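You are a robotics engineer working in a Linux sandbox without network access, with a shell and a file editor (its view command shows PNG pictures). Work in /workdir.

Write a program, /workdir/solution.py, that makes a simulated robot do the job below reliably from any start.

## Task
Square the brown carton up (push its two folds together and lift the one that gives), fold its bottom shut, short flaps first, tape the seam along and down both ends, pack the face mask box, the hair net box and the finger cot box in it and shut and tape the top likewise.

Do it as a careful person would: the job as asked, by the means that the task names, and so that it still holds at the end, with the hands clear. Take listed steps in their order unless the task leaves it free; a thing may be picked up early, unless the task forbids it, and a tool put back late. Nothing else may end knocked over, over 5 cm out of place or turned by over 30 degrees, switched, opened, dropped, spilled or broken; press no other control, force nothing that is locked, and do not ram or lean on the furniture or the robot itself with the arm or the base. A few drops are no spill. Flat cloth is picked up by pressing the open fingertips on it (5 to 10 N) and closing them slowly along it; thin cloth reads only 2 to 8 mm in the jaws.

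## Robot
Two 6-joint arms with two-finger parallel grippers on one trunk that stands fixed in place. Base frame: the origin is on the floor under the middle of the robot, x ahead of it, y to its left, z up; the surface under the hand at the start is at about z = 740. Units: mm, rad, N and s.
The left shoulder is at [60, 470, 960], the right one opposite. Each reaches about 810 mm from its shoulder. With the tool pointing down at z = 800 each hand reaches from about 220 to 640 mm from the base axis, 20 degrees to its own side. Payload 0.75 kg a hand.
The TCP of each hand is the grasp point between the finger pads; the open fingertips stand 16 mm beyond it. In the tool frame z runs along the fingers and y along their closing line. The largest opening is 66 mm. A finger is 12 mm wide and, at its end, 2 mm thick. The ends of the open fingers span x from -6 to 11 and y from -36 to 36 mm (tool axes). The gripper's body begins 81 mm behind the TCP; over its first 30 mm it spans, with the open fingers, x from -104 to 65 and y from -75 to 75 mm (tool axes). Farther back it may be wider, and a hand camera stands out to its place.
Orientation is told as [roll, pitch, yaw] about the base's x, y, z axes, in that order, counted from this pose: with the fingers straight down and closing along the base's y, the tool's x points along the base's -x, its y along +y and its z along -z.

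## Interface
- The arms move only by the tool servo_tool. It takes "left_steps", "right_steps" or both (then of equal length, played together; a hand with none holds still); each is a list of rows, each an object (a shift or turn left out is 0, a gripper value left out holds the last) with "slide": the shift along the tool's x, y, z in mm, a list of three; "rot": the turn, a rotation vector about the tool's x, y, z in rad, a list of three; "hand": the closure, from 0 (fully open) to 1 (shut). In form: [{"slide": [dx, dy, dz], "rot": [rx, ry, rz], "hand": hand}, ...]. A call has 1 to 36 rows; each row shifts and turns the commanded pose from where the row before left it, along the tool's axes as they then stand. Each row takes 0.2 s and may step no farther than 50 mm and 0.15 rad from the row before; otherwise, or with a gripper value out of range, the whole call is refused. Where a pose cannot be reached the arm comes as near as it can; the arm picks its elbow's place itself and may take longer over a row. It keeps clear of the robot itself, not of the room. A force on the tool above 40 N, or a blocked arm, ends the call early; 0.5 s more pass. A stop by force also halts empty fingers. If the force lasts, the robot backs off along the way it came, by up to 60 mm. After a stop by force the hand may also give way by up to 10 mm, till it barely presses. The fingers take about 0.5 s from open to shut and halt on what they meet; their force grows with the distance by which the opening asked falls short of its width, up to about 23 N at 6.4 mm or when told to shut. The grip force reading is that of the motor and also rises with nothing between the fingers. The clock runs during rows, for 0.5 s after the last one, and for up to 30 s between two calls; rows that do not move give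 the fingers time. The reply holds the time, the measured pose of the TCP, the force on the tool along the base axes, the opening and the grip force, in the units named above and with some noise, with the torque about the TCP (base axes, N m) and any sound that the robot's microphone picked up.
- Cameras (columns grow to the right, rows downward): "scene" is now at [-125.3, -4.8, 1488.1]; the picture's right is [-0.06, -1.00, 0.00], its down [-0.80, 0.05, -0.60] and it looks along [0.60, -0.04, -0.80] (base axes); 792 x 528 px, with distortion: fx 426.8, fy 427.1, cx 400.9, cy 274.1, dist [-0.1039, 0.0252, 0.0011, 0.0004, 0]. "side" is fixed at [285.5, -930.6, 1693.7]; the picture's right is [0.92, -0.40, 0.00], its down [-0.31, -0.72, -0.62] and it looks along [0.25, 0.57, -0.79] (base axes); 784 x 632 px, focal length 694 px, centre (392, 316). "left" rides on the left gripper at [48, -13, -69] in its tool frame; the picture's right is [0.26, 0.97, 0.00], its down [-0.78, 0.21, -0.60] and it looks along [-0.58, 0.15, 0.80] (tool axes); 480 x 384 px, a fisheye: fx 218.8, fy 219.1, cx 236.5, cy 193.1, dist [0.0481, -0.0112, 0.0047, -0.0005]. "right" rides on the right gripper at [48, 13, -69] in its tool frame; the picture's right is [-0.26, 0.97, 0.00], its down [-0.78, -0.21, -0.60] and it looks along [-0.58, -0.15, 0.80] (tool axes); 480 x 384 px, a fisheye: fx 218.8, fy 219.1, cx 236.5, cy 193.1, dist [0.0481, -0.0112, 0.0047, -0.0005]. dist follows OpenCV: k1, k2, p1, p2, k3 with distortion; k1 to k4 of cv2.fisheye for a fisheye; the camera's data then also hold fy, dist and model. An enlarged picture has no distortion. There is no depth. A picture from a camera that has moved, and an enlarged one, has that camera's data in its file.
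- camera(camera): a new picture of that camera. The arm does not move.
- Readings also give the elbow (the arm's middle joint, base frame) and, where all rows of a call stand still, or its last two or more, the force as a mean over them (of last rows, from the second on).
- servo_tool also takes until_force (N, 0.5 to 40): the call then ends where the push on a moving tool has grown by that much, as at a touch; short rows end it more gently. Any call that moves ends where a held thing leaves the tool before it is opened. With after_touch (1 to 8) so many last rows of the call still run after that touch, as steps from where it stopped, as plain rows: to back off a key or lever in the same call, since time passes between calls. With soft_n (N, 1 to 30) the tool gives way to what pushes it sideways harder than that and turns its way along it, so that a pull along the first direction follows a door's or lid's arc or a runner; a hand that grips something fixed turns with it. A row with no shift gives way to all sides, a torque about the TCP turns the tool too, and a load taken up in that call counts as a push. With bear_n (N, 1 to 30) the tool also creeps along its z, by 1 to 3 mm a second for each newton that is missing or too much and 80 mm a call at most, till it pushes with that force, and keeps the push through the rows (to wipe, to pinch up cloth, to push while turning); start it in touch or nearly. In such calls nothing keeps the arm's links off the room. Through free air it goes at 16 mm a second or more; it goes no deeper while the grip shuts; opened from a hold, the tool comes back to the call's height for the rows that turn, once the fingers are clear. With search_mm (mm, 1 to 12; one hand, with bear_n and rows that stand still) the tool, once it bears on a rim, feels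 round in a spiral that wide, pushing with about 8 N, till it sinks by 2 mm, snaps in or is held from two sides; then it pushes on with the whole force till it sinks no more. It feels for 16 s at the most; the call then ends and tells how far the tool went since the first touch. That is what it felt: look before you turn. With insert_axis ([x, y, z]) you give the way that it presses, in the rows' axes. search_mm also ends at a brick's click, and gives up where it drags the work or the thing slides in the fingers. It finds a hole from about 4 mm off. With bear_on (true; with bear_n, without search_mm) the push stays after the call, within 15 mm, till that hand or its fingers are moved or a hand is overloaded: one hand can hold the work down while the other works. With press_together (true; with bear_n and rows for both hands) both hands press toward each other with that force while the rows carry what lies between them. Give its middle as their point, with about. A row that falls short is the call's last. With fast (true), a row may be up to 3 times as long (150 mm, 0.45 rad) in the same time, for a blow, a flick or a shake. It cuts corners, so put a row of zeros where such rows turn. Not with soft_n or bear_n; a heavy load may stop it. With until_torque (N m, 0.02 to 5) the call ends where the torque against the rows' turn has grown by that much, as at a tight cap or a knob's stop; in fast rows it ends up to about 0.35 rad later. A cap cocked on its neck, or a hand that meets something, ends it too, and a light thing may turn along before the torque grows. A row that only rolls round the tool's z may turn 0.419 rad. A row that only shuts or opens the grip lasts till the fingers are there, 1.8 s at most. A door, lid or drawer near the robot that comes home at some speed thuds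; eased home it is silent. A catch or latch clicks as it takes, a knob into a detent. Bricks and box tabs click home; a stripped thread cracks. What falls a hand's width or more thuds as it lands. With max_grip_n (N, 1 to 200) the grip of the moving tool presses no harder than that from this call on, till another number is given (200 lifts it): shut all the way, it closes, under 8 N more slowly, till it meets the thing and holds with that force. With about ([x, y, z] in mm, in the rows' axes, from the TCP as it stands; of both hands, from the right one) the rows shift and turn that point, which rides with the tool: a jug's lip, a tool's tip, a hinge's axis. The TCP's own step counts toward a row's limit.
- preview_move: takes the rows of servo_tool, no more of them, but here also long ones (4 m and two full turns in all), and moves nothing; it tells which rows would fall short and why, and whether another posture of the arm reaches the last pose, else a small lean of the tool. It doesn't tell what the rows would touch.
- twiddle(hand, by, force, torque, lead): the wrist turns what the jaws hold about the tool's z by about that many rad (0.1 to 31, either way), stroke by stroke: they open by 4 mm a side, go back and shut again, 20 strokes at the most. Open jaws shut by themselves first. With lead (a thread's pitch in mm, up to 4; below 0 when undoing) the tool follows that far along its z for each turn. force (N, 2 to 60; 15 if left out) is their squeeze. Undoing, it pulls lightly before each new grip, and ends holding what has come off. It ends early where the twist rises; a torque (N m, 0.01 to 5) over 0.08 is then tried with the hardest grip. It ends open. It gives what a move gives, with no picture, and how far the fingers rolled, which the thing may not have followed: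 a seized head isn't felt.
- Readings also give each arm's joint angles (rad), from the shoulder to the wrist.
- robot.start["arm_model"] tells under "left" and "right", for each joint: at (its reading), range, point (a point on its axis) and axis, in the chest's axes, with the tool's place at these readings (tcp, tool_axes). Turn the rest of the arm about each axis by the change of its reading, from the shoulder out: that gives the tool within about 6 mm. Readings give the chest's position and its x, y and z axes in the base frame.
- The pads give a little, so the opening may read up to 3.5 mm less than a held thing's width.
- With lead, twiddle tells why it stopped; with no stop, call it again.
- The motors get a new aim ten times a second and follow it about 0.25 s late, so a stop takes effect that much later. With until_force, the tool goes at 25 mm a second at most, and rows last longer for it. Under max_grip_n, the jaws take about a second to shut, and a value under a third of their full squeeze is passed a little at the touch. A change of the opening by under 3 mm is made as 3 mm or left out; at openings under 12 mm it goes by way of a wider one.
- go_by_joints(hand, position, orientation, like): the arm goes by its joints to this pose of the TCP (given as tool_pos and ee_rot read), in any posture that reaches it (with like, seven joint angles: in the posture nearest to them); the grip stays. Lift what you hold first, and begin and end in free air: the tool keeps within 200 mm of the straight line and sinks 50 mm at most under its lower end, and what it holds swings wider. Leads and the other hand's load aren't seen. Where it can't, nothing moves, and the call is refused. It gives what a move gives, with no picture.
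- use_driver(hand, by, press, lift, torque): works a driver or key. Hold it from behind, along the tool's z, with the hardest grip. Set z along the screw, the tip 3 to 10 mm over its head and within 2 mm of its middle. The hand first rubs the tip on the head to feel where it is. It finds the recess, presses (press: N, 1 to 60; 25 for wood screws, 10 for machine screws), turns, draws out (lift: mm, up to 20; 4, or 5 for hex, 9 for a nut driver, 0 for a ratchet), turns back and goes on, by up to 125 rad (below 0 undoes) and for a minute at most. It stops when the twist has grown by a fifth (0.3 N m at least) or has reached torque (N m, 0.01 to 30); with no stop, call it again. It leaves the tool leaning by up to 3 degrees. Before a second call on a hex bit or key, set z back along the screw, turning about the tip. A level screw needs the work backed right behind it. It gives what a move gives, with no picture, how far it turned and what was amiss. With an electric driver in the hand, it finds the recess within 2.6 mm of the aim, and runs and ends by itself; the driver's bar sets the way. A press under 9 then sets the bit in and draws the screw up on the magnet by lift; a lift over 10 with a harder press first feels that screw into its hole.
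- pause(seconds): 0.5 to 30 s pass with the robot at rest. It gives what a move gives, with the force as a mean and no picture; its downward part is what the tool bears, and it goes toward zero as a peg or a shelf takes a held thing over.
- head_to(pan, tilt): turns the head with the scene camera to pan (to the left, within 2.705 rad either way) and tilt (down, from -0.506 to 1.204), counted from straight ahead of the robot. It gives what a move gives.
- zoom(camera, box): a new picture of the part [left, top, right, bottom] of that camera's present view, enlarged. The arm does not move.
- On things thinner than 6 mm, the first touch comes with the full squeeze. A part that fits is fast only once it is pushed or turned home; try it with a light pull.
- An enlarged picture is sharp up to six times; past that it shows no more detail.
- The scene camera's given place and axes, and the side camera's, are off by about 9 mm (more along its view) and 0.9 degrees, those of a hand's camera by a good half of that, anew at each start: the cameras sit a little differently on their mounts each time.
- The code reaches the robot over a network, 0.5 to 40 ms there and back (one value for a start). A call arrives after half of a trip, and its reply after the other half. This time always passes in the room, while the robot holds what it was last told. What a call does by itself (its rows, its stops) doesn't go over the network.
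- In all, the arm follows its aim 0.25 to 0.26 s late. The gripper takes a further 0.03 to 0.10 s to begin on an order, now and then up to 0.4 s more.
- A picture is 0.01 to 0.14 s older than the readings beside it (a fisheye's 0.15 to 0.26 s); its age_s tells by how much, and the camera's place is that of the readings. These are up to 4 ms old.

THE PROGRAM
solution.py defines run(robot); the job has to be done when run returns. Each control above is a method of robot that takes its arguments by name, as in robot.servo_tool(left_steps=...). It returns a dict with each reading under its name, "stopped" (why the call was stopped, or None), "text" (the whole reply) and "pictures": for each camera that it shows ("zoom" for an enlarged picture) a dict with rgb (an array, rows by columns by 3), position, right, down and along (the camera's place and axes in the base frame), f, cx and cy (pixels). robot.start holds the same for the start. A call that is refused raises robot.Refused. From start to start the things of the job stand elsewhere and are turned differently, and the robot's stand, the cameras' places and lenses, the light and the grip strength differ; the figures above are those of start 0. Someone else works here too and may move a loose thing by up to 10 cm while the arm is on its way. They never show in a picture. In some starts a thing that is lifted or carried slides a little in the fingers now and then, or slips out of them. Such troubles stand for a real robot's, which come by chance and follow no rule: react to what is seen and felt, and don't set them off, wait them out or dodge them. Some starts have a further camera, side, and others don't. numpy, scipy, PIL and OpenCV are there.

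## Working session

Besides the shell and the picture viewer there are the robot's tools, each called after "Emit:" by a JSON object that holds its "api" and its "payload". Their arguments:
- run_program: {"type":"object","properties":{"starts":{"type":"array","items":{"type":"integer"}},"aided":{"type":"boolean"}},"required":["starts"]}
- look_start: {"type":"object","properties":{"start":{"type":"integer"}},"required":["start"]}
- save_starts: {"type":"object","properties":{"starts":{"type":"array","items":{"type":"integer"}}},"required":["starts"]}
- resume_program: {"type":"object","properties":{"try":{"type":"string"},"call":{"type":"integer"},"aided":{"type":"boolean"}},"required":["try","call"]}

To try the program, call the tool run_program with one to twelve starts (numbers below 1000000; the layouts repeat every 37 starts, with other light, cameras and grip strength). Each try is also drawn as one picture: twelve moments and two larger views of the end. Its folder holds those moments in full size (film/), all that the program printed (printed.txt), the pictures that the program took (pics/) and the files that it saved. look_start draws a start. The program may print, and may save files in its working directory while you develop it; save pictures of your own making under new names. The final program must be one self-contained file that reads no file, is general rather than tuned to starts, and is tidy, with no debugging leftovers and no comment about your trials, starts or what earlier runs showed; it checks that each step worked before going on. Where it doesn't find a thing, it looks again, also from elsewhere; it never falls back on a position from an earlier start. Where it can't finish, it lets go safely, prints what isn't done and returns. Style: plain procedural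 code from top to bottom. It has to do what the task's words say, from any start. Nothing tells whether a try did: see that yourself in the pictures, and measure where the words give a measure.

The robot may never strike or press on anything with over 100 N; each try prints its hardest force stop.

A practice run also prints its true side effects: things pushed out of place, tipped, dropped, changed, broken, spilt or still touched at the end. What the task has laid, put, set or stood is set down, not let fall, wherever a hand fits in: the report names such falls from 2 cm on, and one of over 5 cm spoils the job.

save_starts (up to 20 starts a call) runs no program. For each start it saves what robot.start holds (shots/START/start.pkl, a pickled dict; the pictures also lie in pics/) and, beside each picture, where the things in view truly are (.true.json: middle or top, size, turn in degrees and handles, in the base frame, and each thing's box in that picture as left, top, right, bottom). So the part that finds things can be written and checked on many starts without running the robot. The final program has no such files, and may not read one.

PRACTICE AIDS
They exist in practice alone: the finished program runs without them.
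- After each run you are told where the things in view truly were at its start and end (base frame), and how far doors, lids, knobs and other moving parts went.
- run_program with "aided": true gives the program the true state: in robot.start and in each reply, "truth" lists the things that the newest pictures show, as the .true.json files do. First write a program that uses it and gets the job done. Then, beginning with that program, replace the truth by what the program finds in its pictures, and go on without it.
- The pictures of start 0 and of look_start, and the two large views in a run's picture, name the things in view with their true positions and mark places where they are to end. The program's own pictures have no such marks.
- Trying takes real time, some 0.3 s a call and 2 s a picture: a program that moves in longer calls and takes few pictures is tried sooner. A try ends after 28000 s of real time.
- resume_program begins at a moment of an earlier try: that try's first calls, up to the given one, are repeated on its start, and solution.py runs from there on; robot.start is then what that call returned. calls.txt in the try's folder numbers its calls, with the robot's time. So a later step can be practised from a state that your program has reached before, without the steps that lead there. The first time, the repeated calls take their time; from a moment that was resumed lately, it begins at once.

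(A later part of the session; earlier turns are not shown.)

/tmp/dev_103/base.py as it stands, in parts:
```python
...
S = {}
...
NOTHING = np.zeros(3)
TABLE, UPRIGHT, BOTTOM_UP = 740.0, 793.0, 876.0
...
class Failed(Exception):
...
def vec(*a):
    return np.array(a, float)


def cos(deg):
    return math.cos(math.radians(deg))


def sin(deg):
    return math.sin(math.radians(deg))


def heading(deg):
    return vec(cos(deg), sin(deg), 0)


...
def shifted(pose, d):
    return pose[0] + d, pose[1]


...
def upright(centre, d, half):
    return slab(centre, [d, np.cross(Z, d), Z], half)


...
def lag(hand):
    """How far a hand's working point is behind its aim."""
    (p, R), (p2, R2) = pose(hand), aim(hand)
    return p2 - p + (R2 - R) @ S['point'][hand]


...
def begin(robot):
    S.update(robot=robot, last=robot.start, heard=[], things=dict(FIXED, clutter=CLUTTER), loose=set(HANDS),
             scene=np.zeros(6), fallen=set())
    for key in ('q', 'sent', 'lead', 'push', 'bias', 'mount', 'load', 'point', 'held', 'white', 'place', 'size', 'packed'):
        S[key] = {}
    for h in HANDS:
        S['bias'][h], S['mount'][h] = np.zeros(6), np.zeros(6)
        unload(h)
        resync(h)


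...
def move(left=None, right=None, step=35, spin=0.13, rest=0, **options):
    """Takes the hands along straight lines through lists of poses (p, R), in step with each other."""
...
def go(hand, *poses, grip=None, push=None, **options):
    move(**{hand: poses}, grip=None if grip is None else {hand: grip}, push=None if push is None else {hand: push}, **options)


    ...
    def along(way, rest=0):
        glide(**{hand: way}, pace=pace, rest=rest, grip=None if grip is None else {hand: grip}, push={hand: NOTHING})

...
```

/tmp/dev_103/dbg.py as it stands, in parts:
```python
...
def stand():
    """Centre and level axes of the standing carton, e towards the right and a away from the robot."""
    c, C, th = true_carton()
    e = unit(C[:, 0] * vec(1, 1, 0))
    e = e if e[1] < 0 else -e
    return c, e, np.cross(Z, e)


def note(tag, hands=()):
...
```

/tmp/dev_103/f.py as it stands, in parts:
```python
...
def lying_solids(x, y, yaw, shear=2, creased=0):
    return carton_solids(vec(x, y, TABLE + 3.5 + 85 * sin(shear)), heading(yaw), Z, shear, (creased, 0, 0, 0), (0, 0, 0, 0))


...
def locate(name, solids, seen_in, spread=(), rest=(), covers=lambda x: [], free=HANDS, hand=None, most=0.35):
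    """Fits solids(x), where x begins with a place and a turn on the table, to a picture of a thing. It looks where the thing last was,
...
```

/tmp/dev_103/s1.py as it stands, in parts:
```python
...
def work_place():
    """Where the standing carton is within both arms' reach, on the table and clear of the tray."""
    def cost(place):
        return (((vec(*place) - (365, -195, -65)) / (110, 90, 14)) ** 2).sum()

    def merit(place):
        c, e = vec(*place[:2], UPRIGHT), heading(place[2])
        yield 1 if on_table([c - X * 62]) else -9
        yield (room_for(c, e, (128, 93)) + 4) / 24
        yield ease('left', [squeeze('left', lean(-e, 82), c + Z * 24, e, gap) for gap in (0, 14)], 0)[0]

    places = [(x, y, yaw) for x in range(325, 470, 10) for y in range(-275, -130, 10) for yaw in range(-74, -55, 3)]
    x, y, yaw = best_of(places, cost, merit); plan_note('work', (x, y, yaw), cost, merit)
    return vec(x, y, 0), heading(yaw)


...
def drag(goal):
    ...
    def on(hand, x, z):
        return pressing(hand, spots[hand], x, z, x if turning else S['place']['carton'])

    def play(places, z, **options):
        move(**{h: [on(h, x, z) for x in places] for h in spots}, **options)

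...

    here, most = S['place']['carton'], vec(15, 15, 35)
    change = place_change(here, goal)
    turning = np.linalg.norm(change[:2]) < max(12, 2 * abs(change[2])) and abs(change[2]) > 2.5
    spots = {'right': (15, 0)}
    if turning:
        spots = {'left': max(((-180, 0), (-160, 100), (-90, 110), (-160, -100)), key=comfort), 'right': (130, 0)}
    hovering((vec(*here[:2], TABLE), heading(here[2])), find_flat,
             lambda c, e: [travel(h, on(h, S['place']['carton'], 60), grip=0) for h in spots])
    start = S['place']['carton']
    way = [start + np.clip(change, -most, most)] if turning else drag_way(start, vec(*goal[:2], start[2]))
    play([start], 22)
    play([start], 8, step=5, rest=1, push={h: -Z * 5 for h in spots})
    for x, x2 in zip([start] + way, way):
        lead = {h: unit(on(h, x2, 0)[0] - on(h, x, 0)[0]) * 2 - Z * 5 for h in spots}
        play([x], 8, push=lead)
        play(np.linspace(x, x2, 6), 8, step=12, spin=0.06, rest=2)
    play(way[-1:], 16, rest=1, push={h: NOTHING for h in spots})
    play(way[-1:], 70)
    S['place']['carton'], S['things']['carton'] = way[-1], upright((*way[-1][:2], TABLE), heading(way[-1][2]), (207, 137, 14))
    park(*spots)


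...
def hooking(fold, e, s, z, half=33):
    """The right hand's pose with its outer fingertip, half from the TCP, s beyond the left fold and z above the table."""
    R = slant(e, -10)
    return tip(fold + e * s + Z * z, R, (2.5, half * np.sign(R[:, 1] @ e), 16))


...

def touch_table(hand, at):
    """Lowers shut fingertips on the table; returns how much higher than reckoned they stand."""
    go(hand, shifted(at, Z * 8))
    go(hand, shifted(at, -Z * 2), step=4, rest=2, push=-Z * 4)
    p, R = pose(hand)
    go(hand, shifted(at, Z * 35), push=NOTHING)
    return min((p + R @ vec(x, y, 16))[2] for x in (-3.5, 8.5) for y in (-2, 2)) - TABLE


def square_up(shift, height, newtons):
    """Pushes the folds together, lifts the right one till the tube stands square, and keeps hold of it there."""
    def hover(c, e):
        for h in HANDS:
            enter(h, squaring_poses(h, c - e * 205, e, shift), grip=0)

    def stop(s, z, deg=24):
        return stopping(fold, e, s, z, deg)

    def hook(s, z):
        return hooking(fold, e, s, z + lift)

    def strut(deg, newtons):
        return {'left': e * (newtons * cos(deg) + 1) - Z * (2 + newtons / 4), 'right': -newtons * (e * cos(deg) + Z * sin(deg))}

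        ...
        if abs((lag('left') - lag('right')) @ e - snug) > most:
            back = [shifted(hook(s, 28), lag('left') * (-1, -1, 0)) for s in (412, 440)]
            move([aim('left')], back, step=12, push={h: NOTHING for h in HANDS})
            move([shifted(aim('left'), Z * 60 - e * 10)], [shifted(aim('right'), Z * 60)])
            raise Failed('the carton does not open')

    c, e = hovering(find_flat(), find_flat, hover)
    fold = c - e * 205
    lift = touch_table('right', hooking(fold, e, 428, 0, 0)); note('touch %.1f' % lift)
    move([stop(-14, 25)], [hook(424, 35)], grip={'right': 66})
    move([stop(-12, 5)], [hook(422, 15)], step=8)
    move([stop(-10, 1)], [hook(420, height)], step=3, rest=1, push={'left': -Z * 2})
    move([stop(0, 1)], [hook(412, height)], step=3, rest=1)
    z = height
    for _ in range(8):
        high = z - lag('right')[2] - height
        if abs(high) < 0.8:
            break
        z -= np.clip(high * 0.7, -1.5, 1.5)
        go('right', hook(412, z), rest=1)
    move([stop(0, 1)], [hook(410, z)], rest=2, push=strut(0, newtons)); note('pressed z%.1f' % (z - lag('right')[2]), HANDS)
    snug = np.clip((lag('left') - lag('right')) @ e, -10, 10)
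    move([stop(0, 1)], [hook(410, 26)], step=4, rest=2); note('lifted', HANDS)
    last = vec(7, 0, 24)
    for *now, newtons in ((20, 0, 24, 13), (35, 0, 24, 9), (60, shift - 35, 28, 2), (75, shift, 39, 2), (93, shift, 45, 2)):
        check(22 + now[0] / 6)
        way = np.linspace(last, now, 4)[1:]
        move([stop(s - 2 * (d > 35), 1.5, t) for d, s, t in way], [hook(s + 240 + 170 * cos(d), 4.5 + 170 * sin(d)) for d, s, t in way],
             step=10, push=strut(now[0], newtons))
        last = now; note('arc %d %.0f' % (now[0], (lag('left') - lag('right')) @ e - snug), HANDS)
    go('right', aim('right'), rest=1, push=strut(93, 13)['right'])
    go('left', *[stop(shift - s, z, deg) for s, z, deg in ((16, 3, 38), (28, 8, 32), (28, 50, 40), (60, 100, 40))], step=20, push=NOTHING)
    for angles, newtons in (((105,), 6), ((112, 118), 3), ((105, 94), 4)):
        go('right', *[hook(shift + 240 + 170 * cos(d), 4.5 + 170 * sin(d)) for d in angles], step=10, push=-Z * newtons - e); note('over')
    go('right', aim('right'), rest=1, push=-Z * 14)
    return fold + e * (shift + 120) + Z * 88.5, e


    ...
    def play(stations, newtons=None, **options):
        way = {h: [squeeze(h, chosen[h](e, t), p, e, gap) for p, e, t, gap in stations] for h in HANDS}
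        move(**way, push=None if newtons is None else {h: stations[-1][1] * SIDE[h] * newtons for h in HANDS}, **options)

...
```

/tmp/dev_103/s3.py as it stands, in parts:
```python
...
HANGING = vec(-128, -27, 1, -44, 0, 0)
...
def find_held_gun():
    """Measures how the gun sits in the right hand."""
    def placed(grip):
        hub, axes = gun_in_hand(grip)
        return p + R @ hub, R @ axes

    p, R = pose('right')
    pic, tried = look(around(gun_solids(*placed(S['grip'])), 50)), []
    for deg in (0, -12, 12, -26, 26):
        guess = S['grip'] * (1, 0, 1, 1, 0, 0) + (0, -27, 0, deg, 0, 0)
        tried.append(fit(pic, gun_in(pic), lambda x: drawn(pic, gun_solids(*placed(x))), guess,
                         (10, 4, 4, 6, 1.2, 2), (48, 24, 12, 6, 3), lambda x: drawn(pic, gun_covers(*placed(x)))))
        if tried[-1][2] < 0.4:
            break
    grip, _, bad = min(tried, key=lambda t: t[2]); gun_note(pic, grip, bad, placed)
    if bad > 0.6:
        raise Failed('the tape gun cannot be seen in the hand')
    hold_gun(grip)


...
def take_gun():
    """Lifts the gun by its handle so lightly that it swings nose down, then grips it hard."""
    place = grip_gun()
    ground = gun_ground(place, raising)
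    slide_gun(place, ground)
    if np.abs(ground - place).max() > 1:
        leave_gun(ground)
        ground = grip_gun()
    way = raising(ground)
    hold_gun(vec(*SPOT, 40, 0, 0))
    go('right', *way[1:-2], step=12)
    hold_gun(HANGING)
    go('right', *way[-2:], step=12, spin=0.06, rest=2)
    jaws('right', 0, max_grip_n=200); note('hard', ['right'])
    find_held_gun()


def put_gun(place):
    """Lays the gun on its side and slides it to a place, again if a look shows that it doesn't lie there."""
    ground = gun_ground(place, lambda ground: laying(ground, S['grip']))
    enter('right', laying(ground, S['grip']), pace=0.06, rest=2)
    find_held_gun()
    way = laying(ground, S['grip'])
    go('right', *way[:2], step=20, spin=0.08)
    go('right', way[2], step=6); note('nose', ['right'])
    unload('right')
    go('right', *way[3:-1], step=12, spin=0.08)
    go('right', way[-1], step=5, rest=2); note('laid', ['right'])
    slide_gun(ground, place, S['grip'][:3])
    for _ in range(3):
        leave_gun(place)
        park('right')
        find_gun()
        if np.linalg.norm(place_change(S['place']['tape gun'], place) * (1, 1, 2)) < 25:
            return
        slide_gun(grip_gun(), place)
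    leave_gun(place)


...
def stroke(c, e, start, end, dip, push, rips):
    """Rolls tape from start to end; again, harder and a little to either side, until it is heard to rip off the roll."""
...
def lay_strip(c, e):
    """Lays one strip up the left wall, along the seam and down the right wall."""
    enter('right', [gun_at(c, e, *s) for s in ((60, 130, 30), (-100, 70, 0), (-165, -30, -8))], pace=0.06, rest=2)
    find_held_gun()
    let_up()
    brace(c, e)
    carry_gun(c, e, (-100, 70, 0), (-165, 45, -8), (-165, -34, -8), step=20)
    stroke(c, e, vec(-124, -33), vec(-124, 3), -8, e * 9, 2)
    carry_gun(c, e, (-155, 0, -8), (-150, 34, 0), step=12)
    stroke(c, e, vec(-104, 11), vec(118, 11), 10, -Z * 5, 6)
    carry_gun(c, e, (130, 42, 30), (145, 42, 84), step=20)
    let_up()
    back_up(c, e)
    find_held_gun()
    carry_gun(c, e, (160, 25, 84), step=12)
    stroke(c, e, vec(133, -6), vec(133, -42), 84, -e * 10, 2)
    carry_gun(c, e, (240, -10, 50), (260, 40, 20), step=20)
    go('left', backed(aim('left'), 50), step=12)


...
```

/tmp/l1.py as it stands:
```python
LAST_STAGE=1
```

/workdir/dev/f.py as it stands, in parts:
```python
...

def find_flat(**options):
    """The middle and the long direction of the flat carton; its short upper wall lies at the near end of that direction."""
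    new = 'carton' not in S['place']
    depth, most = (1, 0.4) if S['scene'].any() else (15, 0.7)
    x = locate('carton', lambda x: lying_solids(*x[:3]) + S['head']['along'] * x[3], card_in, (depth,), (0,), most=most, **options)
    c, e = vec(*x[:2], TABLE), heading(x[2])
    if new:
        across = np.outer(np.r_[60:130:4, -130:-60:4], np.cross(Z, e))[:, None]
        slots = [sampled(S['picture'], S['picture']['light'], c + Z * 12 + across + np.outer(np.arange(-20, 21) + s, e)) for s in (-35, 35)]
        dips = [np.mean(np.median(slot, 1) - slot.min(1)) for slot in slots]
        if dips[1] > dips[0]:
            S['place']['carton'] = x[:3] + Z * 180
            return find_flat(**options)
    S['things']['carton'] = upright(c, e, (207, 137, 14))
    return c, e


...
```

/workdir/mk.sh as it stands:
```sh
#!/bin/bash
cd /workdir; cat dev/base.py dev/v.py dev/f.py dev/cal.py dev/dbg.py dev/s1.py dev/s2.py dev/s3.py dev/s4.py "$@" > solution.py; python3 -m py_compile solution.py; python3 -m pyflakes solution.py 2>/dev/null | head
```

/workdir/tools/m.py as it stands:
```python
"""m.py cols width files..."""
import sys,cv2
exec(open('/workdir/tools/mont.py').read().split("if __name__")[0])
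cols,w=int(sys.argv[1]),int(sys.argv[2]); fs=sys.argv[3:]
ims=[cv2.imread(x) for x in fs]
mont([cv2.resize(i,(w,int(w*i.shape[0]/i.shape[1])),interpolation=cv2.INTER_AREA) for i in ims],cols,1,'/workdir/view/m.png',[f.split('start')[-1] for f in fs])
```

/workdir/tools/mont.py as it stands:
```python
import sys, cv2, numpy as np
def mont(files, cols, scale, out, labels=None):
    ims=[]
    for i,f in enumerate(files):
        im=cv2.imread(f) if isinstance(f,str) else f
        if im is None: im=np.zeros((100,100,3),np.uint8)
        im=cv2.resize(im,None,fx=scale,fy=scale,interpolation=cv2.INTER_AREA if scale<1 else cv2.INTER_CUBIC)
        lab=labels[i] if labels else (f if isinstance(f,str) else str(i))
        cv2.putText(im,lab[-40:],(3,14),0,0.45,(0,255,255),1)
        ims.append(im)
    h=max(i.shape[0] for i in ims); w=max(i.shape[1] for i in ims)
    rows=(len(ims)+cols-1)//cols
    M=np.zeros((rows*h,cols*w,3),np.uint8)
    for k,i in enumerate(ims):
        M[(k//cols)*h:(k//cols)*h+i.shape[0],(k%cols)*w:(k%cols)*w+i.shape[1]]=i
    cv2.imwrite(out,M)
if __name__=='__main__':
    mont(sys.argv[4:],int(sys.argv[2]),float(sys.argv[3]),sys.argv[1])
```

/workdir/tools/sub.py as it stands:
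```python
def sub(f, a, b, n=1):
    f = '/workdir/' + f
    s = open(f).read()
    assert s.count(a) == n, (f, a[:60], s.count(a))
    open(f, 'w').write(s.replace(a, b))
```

```bash
cd /workdir && cat tools/res.py; grep -n "def resume" -A32 dev/dbg.py; grep -n "def skipped" -A16 dev/dbg.py; sed -n 232,240p runs/104_start166/notes.txt | cut -c1-170; sed -n 618,642p runs/103_start166/calls.txt | tr '\n' ';'; echo; sed -n 636,658p runs/104_start166/calls.txt | tr '\n' ';'
```

```text
import sys,pickle,base64,subprocess,glob
run,call=sys.argv[1],int(sys.argv[2])
run=glob.glob('/workdir/runs/'+run+'*')[0]
L=pickle.load(open(run+'/log.pkl','rb'))
st=None
for i,l in enumerate(L):
    s=pickle.loads(l[2]) if len(l)>2 else {'aim':l[1],'n':i+1}
    if 'left_tool_pos' in l[0]: last=l[0]
    if s['n']==call: st=s; break
subprocess.run(['/workdir/mk.sh']+sys.argv[3:])
open('/workdir/solution.py','a').write('\nSTATE = %r\nLAST = %r\n'%(base64.b64encode(pickle.dumps(st)),base64.b64encode(pickle.dumps(last))))
print(run.split('/')[-1],call)
subprocess.run(['python3','/workdir/tools/dry.py',sys.argv[1],sys.argv[2]])
82:def resume(robot):
83-    if 'STATE' in globals():
84-        restore(robot)
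85-        exec(PATCH)
86-    S['first'] = S.get('stage', -1) + 1
87-
88-
89-def skipped(k):
90-    if not S['first'] <= k <= LAST_STAGE:
91-        return True
92-    say(S.get('n', 0), 'MARK', k)
93-    S['stage'] = k
94-
95-
96-def fail_note(why):
97-    import traceback
98-    say(S.get('n'), 'FAILED', why)
99-    if not isinstance(why, Failed):
100-        say('FAILED', ''.join(traceback.format_exc().splitlines(True)[-7:]))
101-
102-
103-
104-def true_carton():
105-    """Centre, axes (left to right, front to back, top to bottom), shear, flap angles from the truth."""
106-    t = truth()
107-    shear = next(t[n]['now'] if n != 'back wall' else 180 - t[n]['now'] for n in ('left wall', 'right wall', 'back wall') if n in t)
108-    d = vec(math.cos(math.radians(shear)), math.sin(math.radians(shear)), 0)
109-    A, B = [], []
110-    for name, along, mid, half in (('front', X, -d * 85, 51), ('right', d, X * 120, 47), ('back', -X, d * 85, 51), ('left', -d, -X * 120, 47)):
111-        mid = mid + np.cross(along, Z) * 1.75
112-        if name + ' wall' in t:
113-            A.append(mid); B.append(t[name + ' wall']['centre'])
114-        for end, s in (('top', -1), ('bottom', 1)):
89:def skipped(k):
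90-    if not S['first'] <= k <= LAST_STAGE:
91-        return True
92-    say(S.get('n', 0), 'MARK', k)
93-    S['stage'] = k
94-
95-
96-def fail_note(why):
97-    import traceback
98-    say(S.get('n'), 'FAILED', why)
99-    if not isinstance(why, Failed):
100-        say('FAILED', ''.join(traceback.format_exc().splitlines(True)[-7:]))
101-
102-
103-
104-def true_carton():
105-    """Centre, axes (left to right, front to back, top to bottom), shear, flap angles from the truth."""
634 SEEN tape gun right [406 -559 -1] bad0.44 d1.1 err[-6. -4.]
640 gripped c[379 -192 792] yaw-66 sh88 B90/-/90/90 T90/90/90/90 | r p[293 -584 776] e[-2 1 -2] r0.3 F[1 -1 0] w22
641 slid c[379 -192 792] yaw-66 sh88 B90/-/90/90 T90/90/90/90 | r p[323 -585 777] e[-2 0 -1] r0.5 F[-5 1 2] w22
645 SEEN tape gun [438 -556 -1] bad0.26 d0.4 err[-5. -4.]
647 SEEN tape gun right [436 -557 -1] bad0.43 d1.2 err[-7. -4.]
654 gripped c[379 -192 792] yaw-66 sh88 B90/-/90/90 T90/90/90/90 | r p[324 -582 777] e[-1 0 -1] r0.1 F[1 0 3] w22
657 hard c[379 -192 792] yaw-66 sh88 B90/-/90/90 T90/90/90/90 | r p[466 -585 1020] e[1 -1 -4] r0.3 F[5 -3 -4] w22
658 GUN [-134 -28 0 -49 0 0] bad0.29 true th-48 psi0 sp[-133 -33 -11] rollerr[1 -5 -12]
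661 GUN [-134 -26 -1 -48 0 -1] bad0.26 true th-48 psi-0 sp[-132 -28 -8] rollerr[2 -2 -8]
618 999.7 s servo_tool;619 1001.0 s servo_tool;620 1002.1 s servo_tool;621 1003.8 s servo_tool;622 1007.2 s servo_tool;623 1007.9 s go_by_joints;624 1008.9 s servo_tool;625 1008.9 s zoom;626 1008.9 s zoom;627 1009.1 s zoom;628 1009.2 s zoom;629 1011.6 s servo_tool;630 1011.6 s camera;631 1012.7 s servo_tool;632 1013.6 s servo_tool;633 1014.5 s servo_tool;634 1015.4 s servo_tool;635 1016.3 s servo_tool;636 1018.0 s servo_tool;637 1018.9 s servo_tool;638 1021.8 s servo_tool;639 1027.3 s servo_tool;640 1030.8 s servo_tool;641 1032.0 s servo_tool;642 1032.0 s zoom;
636 1017.4 s servo_tool;637 1019.1 s servo_tool;638 1020.0 s servo_tool;639 1020.9 s servo_tool;640 1024.0 s servo_tool;641 1026.6 s servo_tool;642 1027.5 s servo_tool;643 1029.2 s servo_tool;644 1029.2 s zoom;645 1029.3 s zoom;646 1030.6 s servo_tool;647 1030.6 s camera;648 1031.8 s servo_tool;649 1032.7 s servo_tool;650 1033.7 s servo_tool;651 1034.5 s servo_tool;652 1035.5 s servo_tool;653 1037.2 s servo_tool;654 1040.1 s servo_tool;655 1045.6 s servo_tool;656 1049.1 s servo_tool;657 1050.3 s servo_tool;658 1050.3 s zoom;
```

```bash
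cd /workdir && ls runs/103_start166/pics/*.png | sed 's/.*\///' | sort -n | tail -16 | tr '\n' ' '; sed -n 600,617p runs/103_start166/calls.txt | tr '\n' ';'; F=$(ls runs/103_start166/pics/*.png | sort -t/ -k4 -n | tail -13 | head -8); python3 tools/m.py 4 360 $F
```

```text
580_right.png 591_zoom.png 592_zoom.png 599_right.png 606_zoom.png 607_zoom.png 677_zoom.png 678_zoom.png 679_zoom.png 680_zoom.png 682_right.png 694_zoom.png 699_zoom.png 704_zoom.png 709_zoom.png 713_zoom.png 600 977.0 s servo_tool;601 978.0 s servo_tool;602 978.9 s servo_tool;603 979.9 s servo_tool;604 981.2 s servo_tool;605 982.1 s servo_tool;606 983.6 s servo_tool;607 984.7 s servo_tool;608 985.8 s servo_tool;609 988.1 s servo_tool;610 989.2 s go_by_joints;611 990.0 s servo_tool;612 991.3 s servo_tool;613 992.4 s servo_tool;614 993.7 s servo_tool;615 995.4 s servo_tool;616 996.3 s servo_tool;617 998.0 s servo_tool;
```

View /workdir/view/m.png

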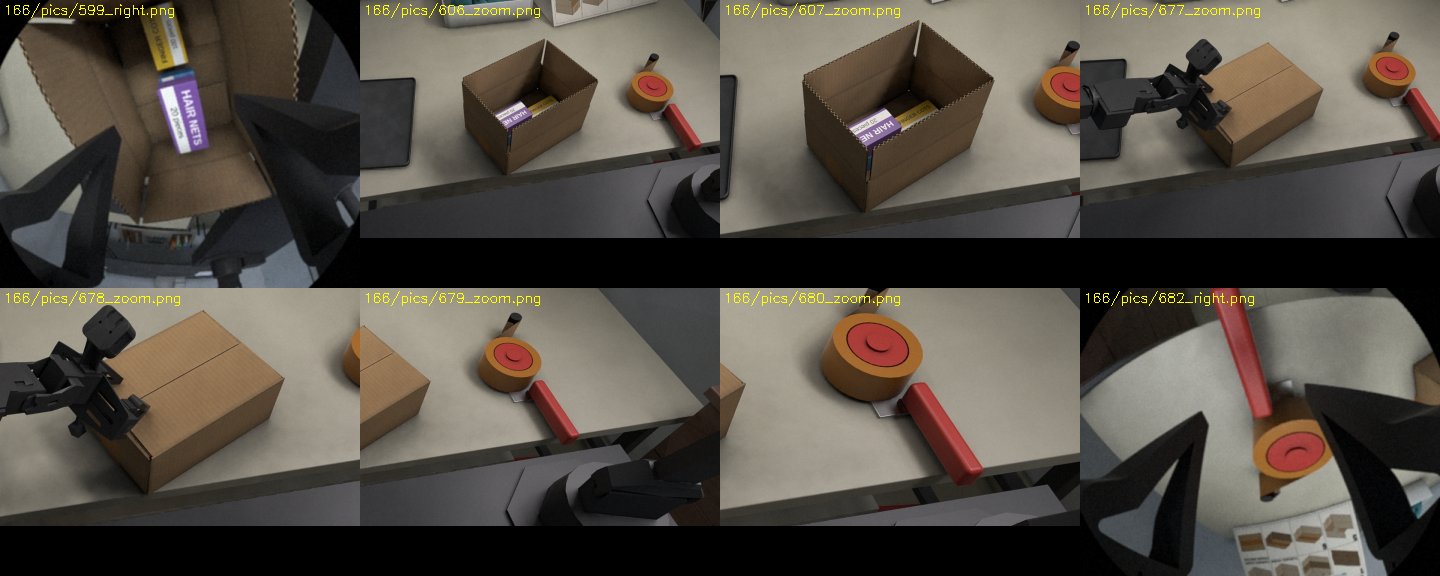

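```bash
cd /workdir && cat > /tmp/p1.py <<'E'
exec(open('/workdir/tools/sub.py').read())
sub('dev/s3.py',"for deg in (0, -12, 12, -26, 26):","for deg in (0, -12, 12, -26, 26, 45, 65, 85):")
sub('dev/s3.py',"""; note('hard', ['right'])
    find_held_gun()
""","""; note('hard', ['right'])
    find_held_gun()
    if abs(S['grip'][3] - HANGING[3]) > 25:
        raise Failed('the tape gun does not hang nose down')
""")
sub('dev/s3.py',"""pace=0.06, rest=2)
    find_held_gun()
    way = laying""","""pace=0.06, rest=2)
    with suppress(Failed):
        find_held_gun()
    way = laying""")
sub('dev/s3.py',"(-165, -30, -8))], pace","(-165, -34, -8))], pace")
sub('dev/s3.py',"(-165, -34, -8), step=20)\n    stroke(c, e, vec(-124, -33)","(-165, -38, -8), step=20)\n    stroke(c, e, vec(-124, -37)")
sub('dev/s1.py',"for y in range(-275, -130, 10) for yaw in range(-74","for y in range(-245, -130, 10) for yaw in range(-74")
sub('dev/s1.py',"""def touch_table(hand, at):
    \"\"\"Lowers shut fingertips on the table; returns how much higher than reckoned they stand.\"\"\"""","""def touch_table(hand, at, up):
    \"\"\"Lowers shut fingertips on the table and lifts them again; returns how much higher than reckoned they stood.\"\"\"""")
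sub('dev/s1.py',"go(hand, shifted(at, Z * 35), push=NOTHING)\n    return min(","go(hand, shifted(at, Z * up), push=NOTHING)\n    return min(")
sub('dev/s1.py',"hooking(fold, e, 428, 0, 0)); note","hooking(fold, e, 428, 0, 0), 35 + S['gape']); note")
sub('dev/s1.py',"[hook(424, 35)], grip","[hook(424, 35 + S['gape'])], grip")
sub('dev/s1.py',"""        return {'left': e * (newtons * cos(deg) + 1) - Z * (2 + newtons / 4), 'right': -newtons * (e * cos(deg) + Z * sin(deg))}""",
"""        down = (2 + newtons / 4) * (newtons > 2)
        return {'left': e * (newtons * cos(deg) + 1) - Z * down, 'right': -newtons * (e * cos(deg) + Z * sin(deg))}""")
sub('dev/s1.py',"""    snug = np.clip((lag('left') - lag('right')) @ e, -10, 10)
""","""    snug, afloat = np.clip((lag('left') - lag('right')) @ e, -10, 10), 5 - np.clip(lag('left')[2], -3, 3)
    S['opened'] = True
""")
sub('dev/s1.py',"""((20, 0, 24, 13), (35, 0, 24, 9), (60, shift - 35, 28, 2), (75, shift, 39, 2), (93, shift, 45, 2)):""",
"""((20, 0, 24, 13), (35, 0, 24, 9), (48, 0, 24, 5), (55, 0, 24, 2),
                          (63, shift - 35, 28, 2), (75, shift, 39, 2), (93, shift, 45, 2)):""")
sub('dev/s1.py',"""        move([stop(s - 2 * (d > 35), 1.5, t) for d, s, t in way], [hook(s + 240 + 170 * cos(d), 4.5 + 170 * sin(d)) for d, s, t in way],
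             step=10, push=strut(now[0], newtons))""","""        move([stop(s - 2 * (d > 55), afloat if d > 48 else 1.5, t) for d, s, t in way],
             [hook(s + 240 + 170 * cos(d), 4.5 + 170 * sin(d)) for d, s, t in way], step=10, push=strut(now[0], newtons))""")
sub('dev/s1.py',"((16, 3, 38), (28, 8, 32), (28, 50, 40)","((16, afloat, 38), (28, 8, 32), (28, 50, 40)")
sub('dev/s1.py',"""Pushes the folds together, lifts the right one till the tube stands square, and keeps hold of it there.\"\"\"""",
"""Pushes the folds together, lifts the right one till the tube stands square, and keeps hold of it there.
    The left fingertips press on the table while the push is hard; they lift off it before the tube slides along.\"\"\"""")
sub('dev/s1.py',"on(h, S['place']['carton'], 60), grip=0)","on(h, S['place']['carton'], 60 + S['gape']), grip=0)")
sub('dev/s1.py',"""    play(way[-1:], 70)
    S['place']['carton'], S['things']['carton'] = way[-1], upright((*way[-1][:2], TABLE), heading(way[-1][2]), (207, 137, 14))""",
"""    play(way[-1:], 70 + S['gape'])
    lies_flat(way[-1])""")
sub('dev/f.py',"""def find_flat(**options):
    \"\"\"The middle and the long direction of the flat carton; its short upper wall lies at the near end of that direction.\"\"\"
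    new = 'carton' not in S['place']
    depth, most = (1, 0.4) if S['scene'].any() else (15, 0.7)
    x = locate('carton', lambda x: lying_solids(*x[:3]) + S['head']['along'] * x[3], card_in, (depth,), (0,), most=most, **options)
""","""def lies_flat(place):
    S['place']['carton'], S['things']['carton'] = place, upright((*place[:2], TABLE), heading(place[2]), (207, 137, 14 + S['gape']))


def find_flat(**options):
    \"\"\"The middle and the long direction of the flat carton; its short upper wall lies at the near end of that direction.
    Once it has been opened it may gape.\"\"\"
    def solids(x):
        return lying_solids(*x[:3], x[4]) + S['head']['along'] * x[3] + heading(x[2]) * 85 * (cos(x[4]) - 1)

    new = 'carton' not in S['place']
    depth, most = (1, 0.4) if S['scene'].any() else (15, 0.7)
    x = locate('carton', solids, card_in, (depth, 15 if S['opened'] else 0.01), (0, 12 if S['opened'] else 2), most=most, **options)
""")
sub('dev/f.py',"""    S['things']['carton'] = upright(c, e, (207, 137, 14))
    return c, e
""","""    S['gape'] = max(0, 170 * (sin(x[4]) - sin(2)))
    lies_flat(x[:3])
    return c, e
""")
sub('dev/base.py',"scene=np.zeros(6), fallen=set())","scene=np.zeros(6), fallen=set(), opened=False)")
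E
python3 /tmp/p1.py && grep -n "def restore" -B3 -A14 dev/dbg.py && grep -n "PATCH" dev/*.py | head; grep -n "find_flat\|lying_solids" dev/cal.py dev/s4.py dev/dbg.py
```

```text
68-    return snap(cam, [max(0, u[0] - half), max(0, u[1] - half * 0.8), min(784, u[0] + half), min(632 if cam == 'side' else 528, u[1] + half * 0.8)])
69-
70-
71:def restore(robot):
72-    import base64
73-    S.update(pickle.loads(base64.b64decode(STATE)))
74-    S['robot'], S['last'] = robot, robot.start
75-    if 'left_tool_pos' not in robot.start:
76-        S['last'] = pickle.loads(base64.b64decode(LAST))
77-
78-
79-LAST_STAGE, PATCH = 99, ''
80-
81-
82-def resume(robot):
83-    if 'STATE' in globals():
84-        restore(robot)
85-        exec(PATCH)
dev/dbg.py:79:LAST_STAGE, PATCH = 99, ''
dev/dbg.py:85:        exec(PATCH)
dev/cal.py:23:            pic, solids = developed(view[2]), lying_solids(*view[3])
dev/cal.py:46:        c, e = find_flat()
dev/cal.py:48:        new = [(None, None, moved(bare(look(around(lying_solids(*flat), 30))), -S['scene']), flat, batch)]
dev/cal.py:55:        c2, e2 = find_flat()
```

```bash
cd /workdir && printf "LAST_STAGE = 2\nPATCH = \"S['opened'] = True; S['stage'] = 0; S['gape'] = 0\"\n" > /tmp/x1.py && SHOW=FAILED,AGAIN python3 tools/res.py 104_start163 158 dev/t1.py /tmp/x1.py
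```

```text
dry ok 63 calls 113 s
104_start163 158DRY call 159 l finger table 724
DRY call 184 left jump [0.83 0.92 1.32 0.93 0.21 0.31] [0.83 0.9  1.28 0.44 0.31 0.78]
```

Emit:
{"api": "resume_program", "payload": {"try": "104_start163", "call": 158, "aided": true}}

```text
start 163: the program ran to its end; ended at 460 s after 99 calls; force stops 1, the hardest at 42 N; side effects: none; picture: runs/105_start163/film.png
truly, at the start (base frame, mm): brown carton middle [456.0, -118.0, 742.0], turned -78.0 degrees; face mask box middle [566.0, 208.0, 765.0], turned -91.0 degrees; brown carton inside top [412.0, -127.0, 828.0], turned -78.0 degrees; hair net box middle [478.0, 209.0, 763.0], turned -91.0 degrees; finger cot box middle [392.0, 211.0, 761.0], turned -91.0 degrees; order tray middle [478.0, 209.0, 745.0], turned -91.0 degrees; brown carton left bottom flap middle [361.0, -102.0, 749.0], turned to 0.0 degrees (shut 90.0, open 0.0); brown carton front bottom flap middle [364.0, -137.0, 742.0], turned to 0.0 degrees (shut 90.0, open 0.0); brown carton left wall middle [449.0, -84.0, 749.0], turned to 2.0 degrees (shut 90.0, open 0.0); brown carton back bottom flap middle [398.0, -304.0, 752.0], turned to 0.0 degrees (shut 90.0, open 0.0); brown carton left top flap middle [537.0, -66.0, 749.0], turned to 0.0 degrees (shut 90.0, open 0.0); brown carton back wall middle [490.0, -285.0, 752.0], turned to 178.0 degrees (shut 90.0, open 0.0); brown carton right bottom flap middle [409.0, -337.0, 745.0], turned to -0.0 degrees (shut 90.0, open 0.0); brown carton front top flap middle [548.0, -99.0, 742.0], turned to 0.0 degrees (shut 90.0, open 0.0); brown carton back top flap middle [582.0, -266.0, 752.0], turned to 0.0 degrees (shut 90.0, open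 0.0); brown carton right top flap middle [585.0, -301.0, 745.0], turned to -0.0 degrees (shut 90.0, open 0.0)
truly, at the end (base frame, mm): brown carton middle [293.0, -223.0, 876.0], turned -63.0 degrees; face mask box middle [566.0, 208.0, 765.0], turned -91.0 degrees; brown carton inside top [370.0, -184.0, 921.0], turned -63.0 degrees; hair net box middle [478.0, 209.0, 763.0], turned -91.0 degrees; finger cot box middle [392.0, 211.0, 761.0], turned -91.0 degrees; brown carton right bottom flap middle [427.0, -298.0, 966.0], turned to 0.3 degrees (shut 90.0, open 0.0); brown carton left bottom flap middle [329.0, -105.0, 956.0], turned to 39.9 degrees (shut 90.0, open 0.0); brown carton right wall middle [427.0, -298.0, 876.0], turned to 86.4 degrees (shut 90.0, open 0.0); brown carton left wall middle [318.0, -80.0, 876.0], turned to 86.4 degrees (shut 90.0, open 0.0); brown carton right top flap middle [427.0, -298.0, 787.0], turned to 0.3 degrees (shut 90.0, open 0.0); brown carton left top flap middle [318.0, -80.0, 787.0], turned to 0.1 degrees (shut 90.0, open 0.0); brown carton back bottom flap middle [452.0, -155.0, 970.0], turned to 0.0 degrees (shut 90.0, open 0.0); brown carton back wall middle [452.0, -155.0, 876.0], turned to 93.6 degrees (shut 90.0, open 0.0); brown carton front bottom flap middle [293.0, -223.0, 970.0], turned to -0.0 degrees (shut 90.0, open 0.0); red tape gun middle [453.0, -487.0, 769.0], turned 16.0 degrees; brown carton back top flap middle [452.0, -155.0, 783.0], turned to 0.2 degrees (shut 90.0, open 0.0)
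truly, parts that move: brown carton left bottom flap turns from 90 (shut) to 0 (open) degrees: 0 at the start, -0.1 to 81.3 on the way, 39.9 at the end; brown carton front bottom flap turns from 90 (shut) to 0 (open) degrees: 0 at the start, -0.5 to 0.7 on the way, -0 at the end; brown carton left wall turns from 90 (shut) to 0 (open) degrees: 2 at the start, 2 to 115.6 on the way, 86.4 at the end; brown carton back bottom flap turns from 90 (shut) to 0 (open) degrees: 0 at the start, 0 to 0 on the way, 0 at the end; brown carton left top flap turns from 90 (shut) to 0 (open) degrees: 0 at the start, 0 to 0.2 on the way, 0.1 at the end; brown carton back wall turns from 90 (shut) to 0 (open) degrees: 178 at the start, 64.4 to 178 on the way, 93.6 at the end; brown carton right bottom flap turns from 90 (shut) to 0 (open) degrees: -0 at the start, -0 to 0.6 on the way, 0.3 at the end; brown carton front top flap turns from 90 (shut) to 0 (open) degrees: 0 at the start, 0 to 0.3 on the way, 0.2 at the end
The carton is packed and taped shut.
```

```bash
cd /workdir && cat runs/105_start163/notes.txt | sed 's/B[-0-9/]* T[-0-9/]*//' | cut -c1-170 | tail -32; SHOW=FAILED,AGAIN python3 tools/res.py 104_start163 135 dev/t1.py /tmp/l1.py
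```

```text
PLAN gap 21 bend 0.25
183 SEEN carton [514 -154 277 0 2] bad0.02 d0.4 c[511 -151 747] yaw-83 sh2 
195 SEEN carton [513 -150 281 0 2] bad0.01 d0.4
195 PLAN square [510 -150 -80 85] cost0.32 [1. 1. 1. 0.7 1. 1. 1. 0.9]
PLAN gap 21 bend 0.25
197 SEEN carton [513 -150 281 0 2] bad0.02 d0.4
201 SEEN carton [513 -150 281 0 2] bad0.02 d0.4 c[510 -147 747] yaw-79 sh2 
204 touch 1.9 c[510 -147 747] yaw-79 sh2 
209 pressed z10.8 c[509 -142 747] yaw-79 sh2  | l p[473 67 757] e[3 5 1] r0.4 F[-8 21 8] w0 | r p[547 -316 774] e[-3 5 1] r0.6 F[-1 -15 3] w66
210 lifted c[507 -142 752] yaw-79 sh5  | l p[473 65 757] e[3 3 2] r0.3 F[-8 20 8] w0 | r p[544 -317 784] e[-6 5 -5] r1.1 F[2 -14 -2] w66
211 arc 20 3 c[506 -141 768] yaw-79 sh17  | l p[473 64 757] e[3 2 1] r0.4 F[-5 14 6] w0 | r p[544 -312 817] e[-4 -1 -9] r1.1 F[1 -11 -1] w66
212 arc 35 6 c[505 -132 789] yaw-79 sh32  | l p[473 64 757] e[3 3 1] r0.3 F[-2 10 3] w0 | r p[541 -295 857] e[-3 -4 -8] r1.3 F[0 -7 -1] w66
213 arc 48 11 c[504 -122 803] yaw-79 sh44  | l p[472 64 757] e[2 2 1] r0.1 F[-4 7 2] w0 | r p[539 -273 886] e[0 -7 -8] r1.2 F[-1 -5 -1] w66
214 arc 55 14 c[503 -115 810] yaw-79 sh50  | l p[472 65 758] e[2 3 -3] r0.3 F[-1 4 -2] w0 | r p[536 -260 898] e[1 -9 -9] r1.2 F[0 -3 -3] w66
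215 arc 63 14 c[509 -149 817] yaw-79 sh58  | l p[481 23 758] e[2 7 -2] r0.7 F[-6 9 1] w0 | r p[540 -285 911] e[-1 -5 -8] r1.4 F[3 -2 -1] w66
216 arc 75 14 c[515 -168 827] yaw-79 sh72  | l p[489 -11 760] e[4 5 1] r0.5 F[0 3 0] w0 | r p[543 -289 927] e[2 -8 -5] r0.9 F[-1 -2 -2] w66
217 arc 93 10 c[508 -146 831] yaw-78 sh90  | l p[484 -16 756] e[0 0 -1] r0.3 F[3 -2 -4] w0 | r p[533 -238 938] e[2 -9 0] r0.7 F[-8 -6 -1] w66
220 over c[503 -124 826] yaw-78 sh105 
221 over c[502 -108 821] yaw-78 sh116 
222 over c[506 -137 828] yaw-79 sh95 
229 locked c[525 -141 828] yaw-86 sh90  | l p[451 -90 851] e[10 8 1] r1.1 F[-5 7 2] w0 | r p[532 -236 937] e[2 -9 -1] r0.7 F[3 1 13] w66
232 free c[524 -136 829] yaw-87 sh86 
232 MARK 2
240 SEEN carton [526 -139 -87 86 42] bad0.01 d0.3 c[524 -135 829] yaw-86 sh86 
roll left 0 1.00
roll right 2 0.80
248 near c[524 -136 829] yaw-87 sh86  | l p[515 -1 870] e[-1 1 2] r0.2 F[-6 6 4] w60 | r p[534 -282 868] e[1 -2 -2] r0.3 F[6 -1 -4] w60
249 pinch c[524 -138 829] yaw-87 sh90  | l p[515 -3 869] e[0 0 1] r0.2 F[-7 14 2] w60 | r p[534 -281 869] e[1 0 -1] r0.2 F[6 -9 -2] w60
250 up c[524 -138 908] yaw-86 sh88 
253 rolled -1 c[375 -191 953] yaw-64 sh88  | l p[351 -54 955] e[-1 -2 -2] r0.5 F[1 1 -3] w60 | r p[473 -304 957] e[1 0 1] r0.6 F[-3 -6 0] w60
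255 low c[373 -190 877] yaw-64 sh88  | l p[350 -53 880] e[-2 -1 4] r0.4 F[-8 14 5] w60 | r p[472 -303 879] e[0 1 4] r0.5 F[-3 -8 5] w60
257 free c[372 -189 876] yaw-63 sh86 
dry ok 33 calls 53 s
104_start163 135DRY call 155 left jump [0.83 0.92 1.32 0.92 0.21 0.31] [0.83 0.9  1.27 0.44 0.32 0.78]
```

```bash
cd /workdir; printf "PATCH = \"\"\"S['stage'] = 9; S['gape'] = 0\nif 'DRY' not in globals():\n    resync('right'); S['loose'].add('right'); tie('right'); S['sent']['left'] = S['sent']['left']; find_held_gun()\"\"\"\n" > /tmp/x1.py && SHOW=FAILED,AGAIN python3 tools/res.py 104_start166 657 dev/t1.py /tmp/x1.py
```

```text
dry ok 82 calls 169 s
104_start166 657
```

Emit:
{"api": "resume_program", "payload": {"try": "103_start166", "call": 641, "aided": true}}

```text
start 166: the program ran to its end; ended at 1232 s after 108 calls; force stops 0; side effects: none; picture: runs/106_start166/film.png
truly, at the start (base frame, mm): brown carton middle [408.0, -122.0, 742.0], turned -78.0 degrees; face mask box middle [378.0, 185.0, 765.0], turned 84.0 degrees; brown carton inside top [364.0, -132.0, 828.0], turned -78.0 degrees; hair net box middle [465.0, 177.0, 763.0], turned 84.0 degrees; finger cot box middle [551.0, 168.0, 761.0], turned 84.0 degrees; brown carton front bottom flap middle [316.0, -142.0, 742.0], turned to 0.0 degrees (shut 90.0, open 0.0); brown carton back bottom flap middle [352.0, -308.0, 752.0], turned to 0.0 degrees (shut 90.0, open 0.0); brown carton back wall middle [443.0, -289.0, 752.0], turned to 178.0 degrees (shut 90.0, open 0.0); brown carton left bottom flap middle [313.0, -107.0, 749.0], turned to 0.0 degrees (shut 90.0, open 0.0); brown carton left wall middle [401.0, -88.0, 749.0], turned to 2.0 degrees (shut 90.0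, open 0.0); brown carton front top flap middle [500.0, -103.0, 742.0], turned to 0.0 degrees (shut 90.0, open 0.0); brown carton back top flap middle [535.0, -269.0, 752.0], turned to 0.0 degrees (shut 90.0, open 0.0); brown carton left top flap middle [489.0, -69.0, 749.0], turned to 0.0 degrees (shut 90.0, open 0.0); order tray middle [465.0, 177.0, 745.0], turned 84.0 degrees; red tape gun middle [450.0, -474.0, 769.0], turned 6.0 degrees
truly, at the end (base frame, mm): brown carton middle [458.0, -160.0, 792.0], turned -68.0 degrees; face mask box middle [359.0, -148.0, 768.0], turned 112.0 degrees; brown carton inside top [377.0, -193.0, 748.0], turned -68.0 degrees; hair net box middle [361.0, -148.0, 808.0], turned 112.0 degrees; finger cot box middle [403.0, -254.0, 764.0], turned -68.0 degrees; red tape gun middle [439.0, -477.0, 769.0], turned 7.0 degrees; brown carton right top flap middle [407.0, -269.0, 839.0], turned to 89.9 degrees (shut 90.0, open 0.0); brown carton right wall middle [425.0, -308.0, 792.0], turned to 87.7 degrees (shut 90.0, open 0.0); brown carton back top flap middle [340.0, -215.0, 843.0], turned to 90.2 degrees (shut 90.0, open 0.0); brown carton back wall middle [300.0, -232.0, 792.0], turned to 92.3 degrees (shut 90.0, open 0.0)
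truly, parts that move: brown carton front bottom flap turns from 90 (shut) to 0 (open) degrees: 0 at the start, -1.5 to 90.3 on the way, 90 at the end; brown carton back bottom flap turns from 90 (shut) to 0 (open) degrees: 0 at the start, -1.6 to 90.3 on the way, 90 at the end; brown carton back wall turns from 90 (shut) to 0 (open) degrees: 178 at the start, 65.2 to 178 on the way, 92.3 at the end; brown carton left bottom flap turns from 90 (shut) to 0 (open) degrees: 0 at the start, 0 to 100.6 on the way, 89.7 at the end; brown carton left wall turns from 90 (shut) to 0 (open) degrees: 2 at the start, 2 to 114.8 on the way, 87.7 at the end; brown carton front top flap turns from 90 (shut) to 0 (open) degrees: 0 at the start, -1.8 to 90.3 on the way, 90.2 at the end; brown carton back top flap turns from 90 (shut) to 0 (open) degrees: 0 at the start, -1.2 to 90.3 on the way, 90.2 at the end; brown carton left top flap turns from 90 (shut) to 0 (open) degrees: 0 at the start, 0 to 97 on the way, 89.9 at the end
The carton is packed and taped shut.
```

```bash
cd /workdir && cat runs/106_start166/notes.txt | sed 's/B[-0-9/]* T[-0-9/]*//' | grep -v "^\[" | cut -c1-150 | head -44
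```

```text
659 GUN [-117 -29 13 15 0 0] bad0.45 true th15 psi1 sp[-111 -32 10] rollerr[5 -10 -4]
659 MARK 10
664 GUN [-110 -26 12 16 0 0] bad0.43 true th15 psi1 sp[-107 -34 4] rollerr[3 -9 -6]
666 nose c[377 -194 792] yaw-66 sh88  | r p[567 -484 969] e[0 -1 -7] r0.6 F[10 1 -1] w22
668 laid c[377 -194 792] yaw-66 sh88  | r p[372 -501 789] e[1 1 2] r0.3 F[0 -1 5] w22
674 SEEN tape gun [469 -462 6] bad0.24 d0.6
676 SEEN carton [374 -198 -66 92 90 90 91 90] bad0.02 d0.4 c[377 -194 792] yaw-66 sh88 
678 SEEN tape gun [469 -462 6] bad0.23 d0.7
680 SEEN tape gun right [468 -463 5] bad0.44 d1.1 err[-5. -5.]
684 gripped c[377 -194 792] yaw-66 sh88  | r p[360 -500 776] e[-1 0 -2] r0.1 F[1 -1 1] w22
687 hard c[377 -194 792] yaw-66 sh88  | r p[502 -486 1020] e[2 1 -4] r0.7 F[7 0 -4] w22
688 GUN [-132 -28 0 -48 0 -1] bad0.24 true th-48 psi-0 sp[-131 -33 -10] rollerr[1 -6 -8]
691 GUN [-132 -26 -1 -48 0 -1] bad0.22 true th-49 psi-1 sp[-130 -27 -9] rollerr[2 1 -5]
692 -40 30 > -32 3 30 th-49 psi-0 c -2 5
693 -40 4 > -44 5 17 th-49 psi2 c -2 5
695 85 4 > 78 4 16 th-48 psi3 c -2 5
698 GUN [-132 -25 -1 -47 0 -1] bad0.30 true th-48 psi-1 sp[-130 -28 -11] rollerr[3 -1 -7]
703 brace c[377 -194 792] yaw-66 sh88  | l p[404 -88 861] e[0 1 1] r0.2 F[-2 3 21] w24
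706 -150 -37 > -155 -5 -40 th-48 psi-0 c -2 5
707 -124 -37 > -141 -4 -56 th-48 psi6 c -2 5
709 -124 3 > -140 -8 -8 th-48 psi8 c -2 5
713 -104 37 > -111 -9 30 th-49 psi1 c -2 5
714 -104 11 > -110 -3 15 th-49 psi-1 c -2 5
717 118 11 > 110 5 14 th-48 psi1 c -2 5
724 backing c[378 -195 792] yaw-66 sh88  | l p[319 -71 823] e[0 1 -1] r0.2 F[-3 5 2] w64
725 GUN [-144 -25 -2 -49 -1 -1] bad0.17 true th-49 psi-0 sp[-141 -24 -13] rollerr[3 -1 -9]
727 159 -6 > 162 6 -14 th-49 psi-3 c 0 5
728 133 -6 > 138 0 -28 th-49 psi-6 c -1 5
730 133 -42 > 137 1 -62 th-49 psi-6 c -1 5
735 GUN [-143 -26 -2 -50 -1 0] bad0.20 true th-50 psi-1 sp[-142 -31 -13] rollerr[1 -4 -10]
737 nose c[379 -196 792] yaw-68 sh88  | r p[538 -470 998] e[-1 1 -1] r0.3 F[1 1 -2] w22
739 laid c[379 -196 792] yaw-68 sh88  | r p[352 -542 776] e[-1 -2 3] r0.5 F[-7 1 8] w22
740 slid c[379 -196 792] yaw-68 sh88  | r p[338 -510 777] e[1 -5 2] r0.7 F[-1 -4 10] w22
746 SEEN tape gun [467 -467 6] bad0.26 d0.5
752 SEEN carton [375 -200 -68 92 90 90 90 90] bad0.07 d0.3 c[379 -196 792] yaw-68 sh88 
753 TAPE 81 77 78 88 103 116 127 137 149 167 194 212 238 249 269 296 315 min 76
757 TAPE 285 278 276 275 266 263 253 247 242 239 233 238 239 232 228 226 224 221 225 228 230 min 221
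759 TAPE 632 629 631 633 632 633 624 618 617 613 614 613 616 615 613 605 599 589 589 580 575 min 575
759 MARK 11
```

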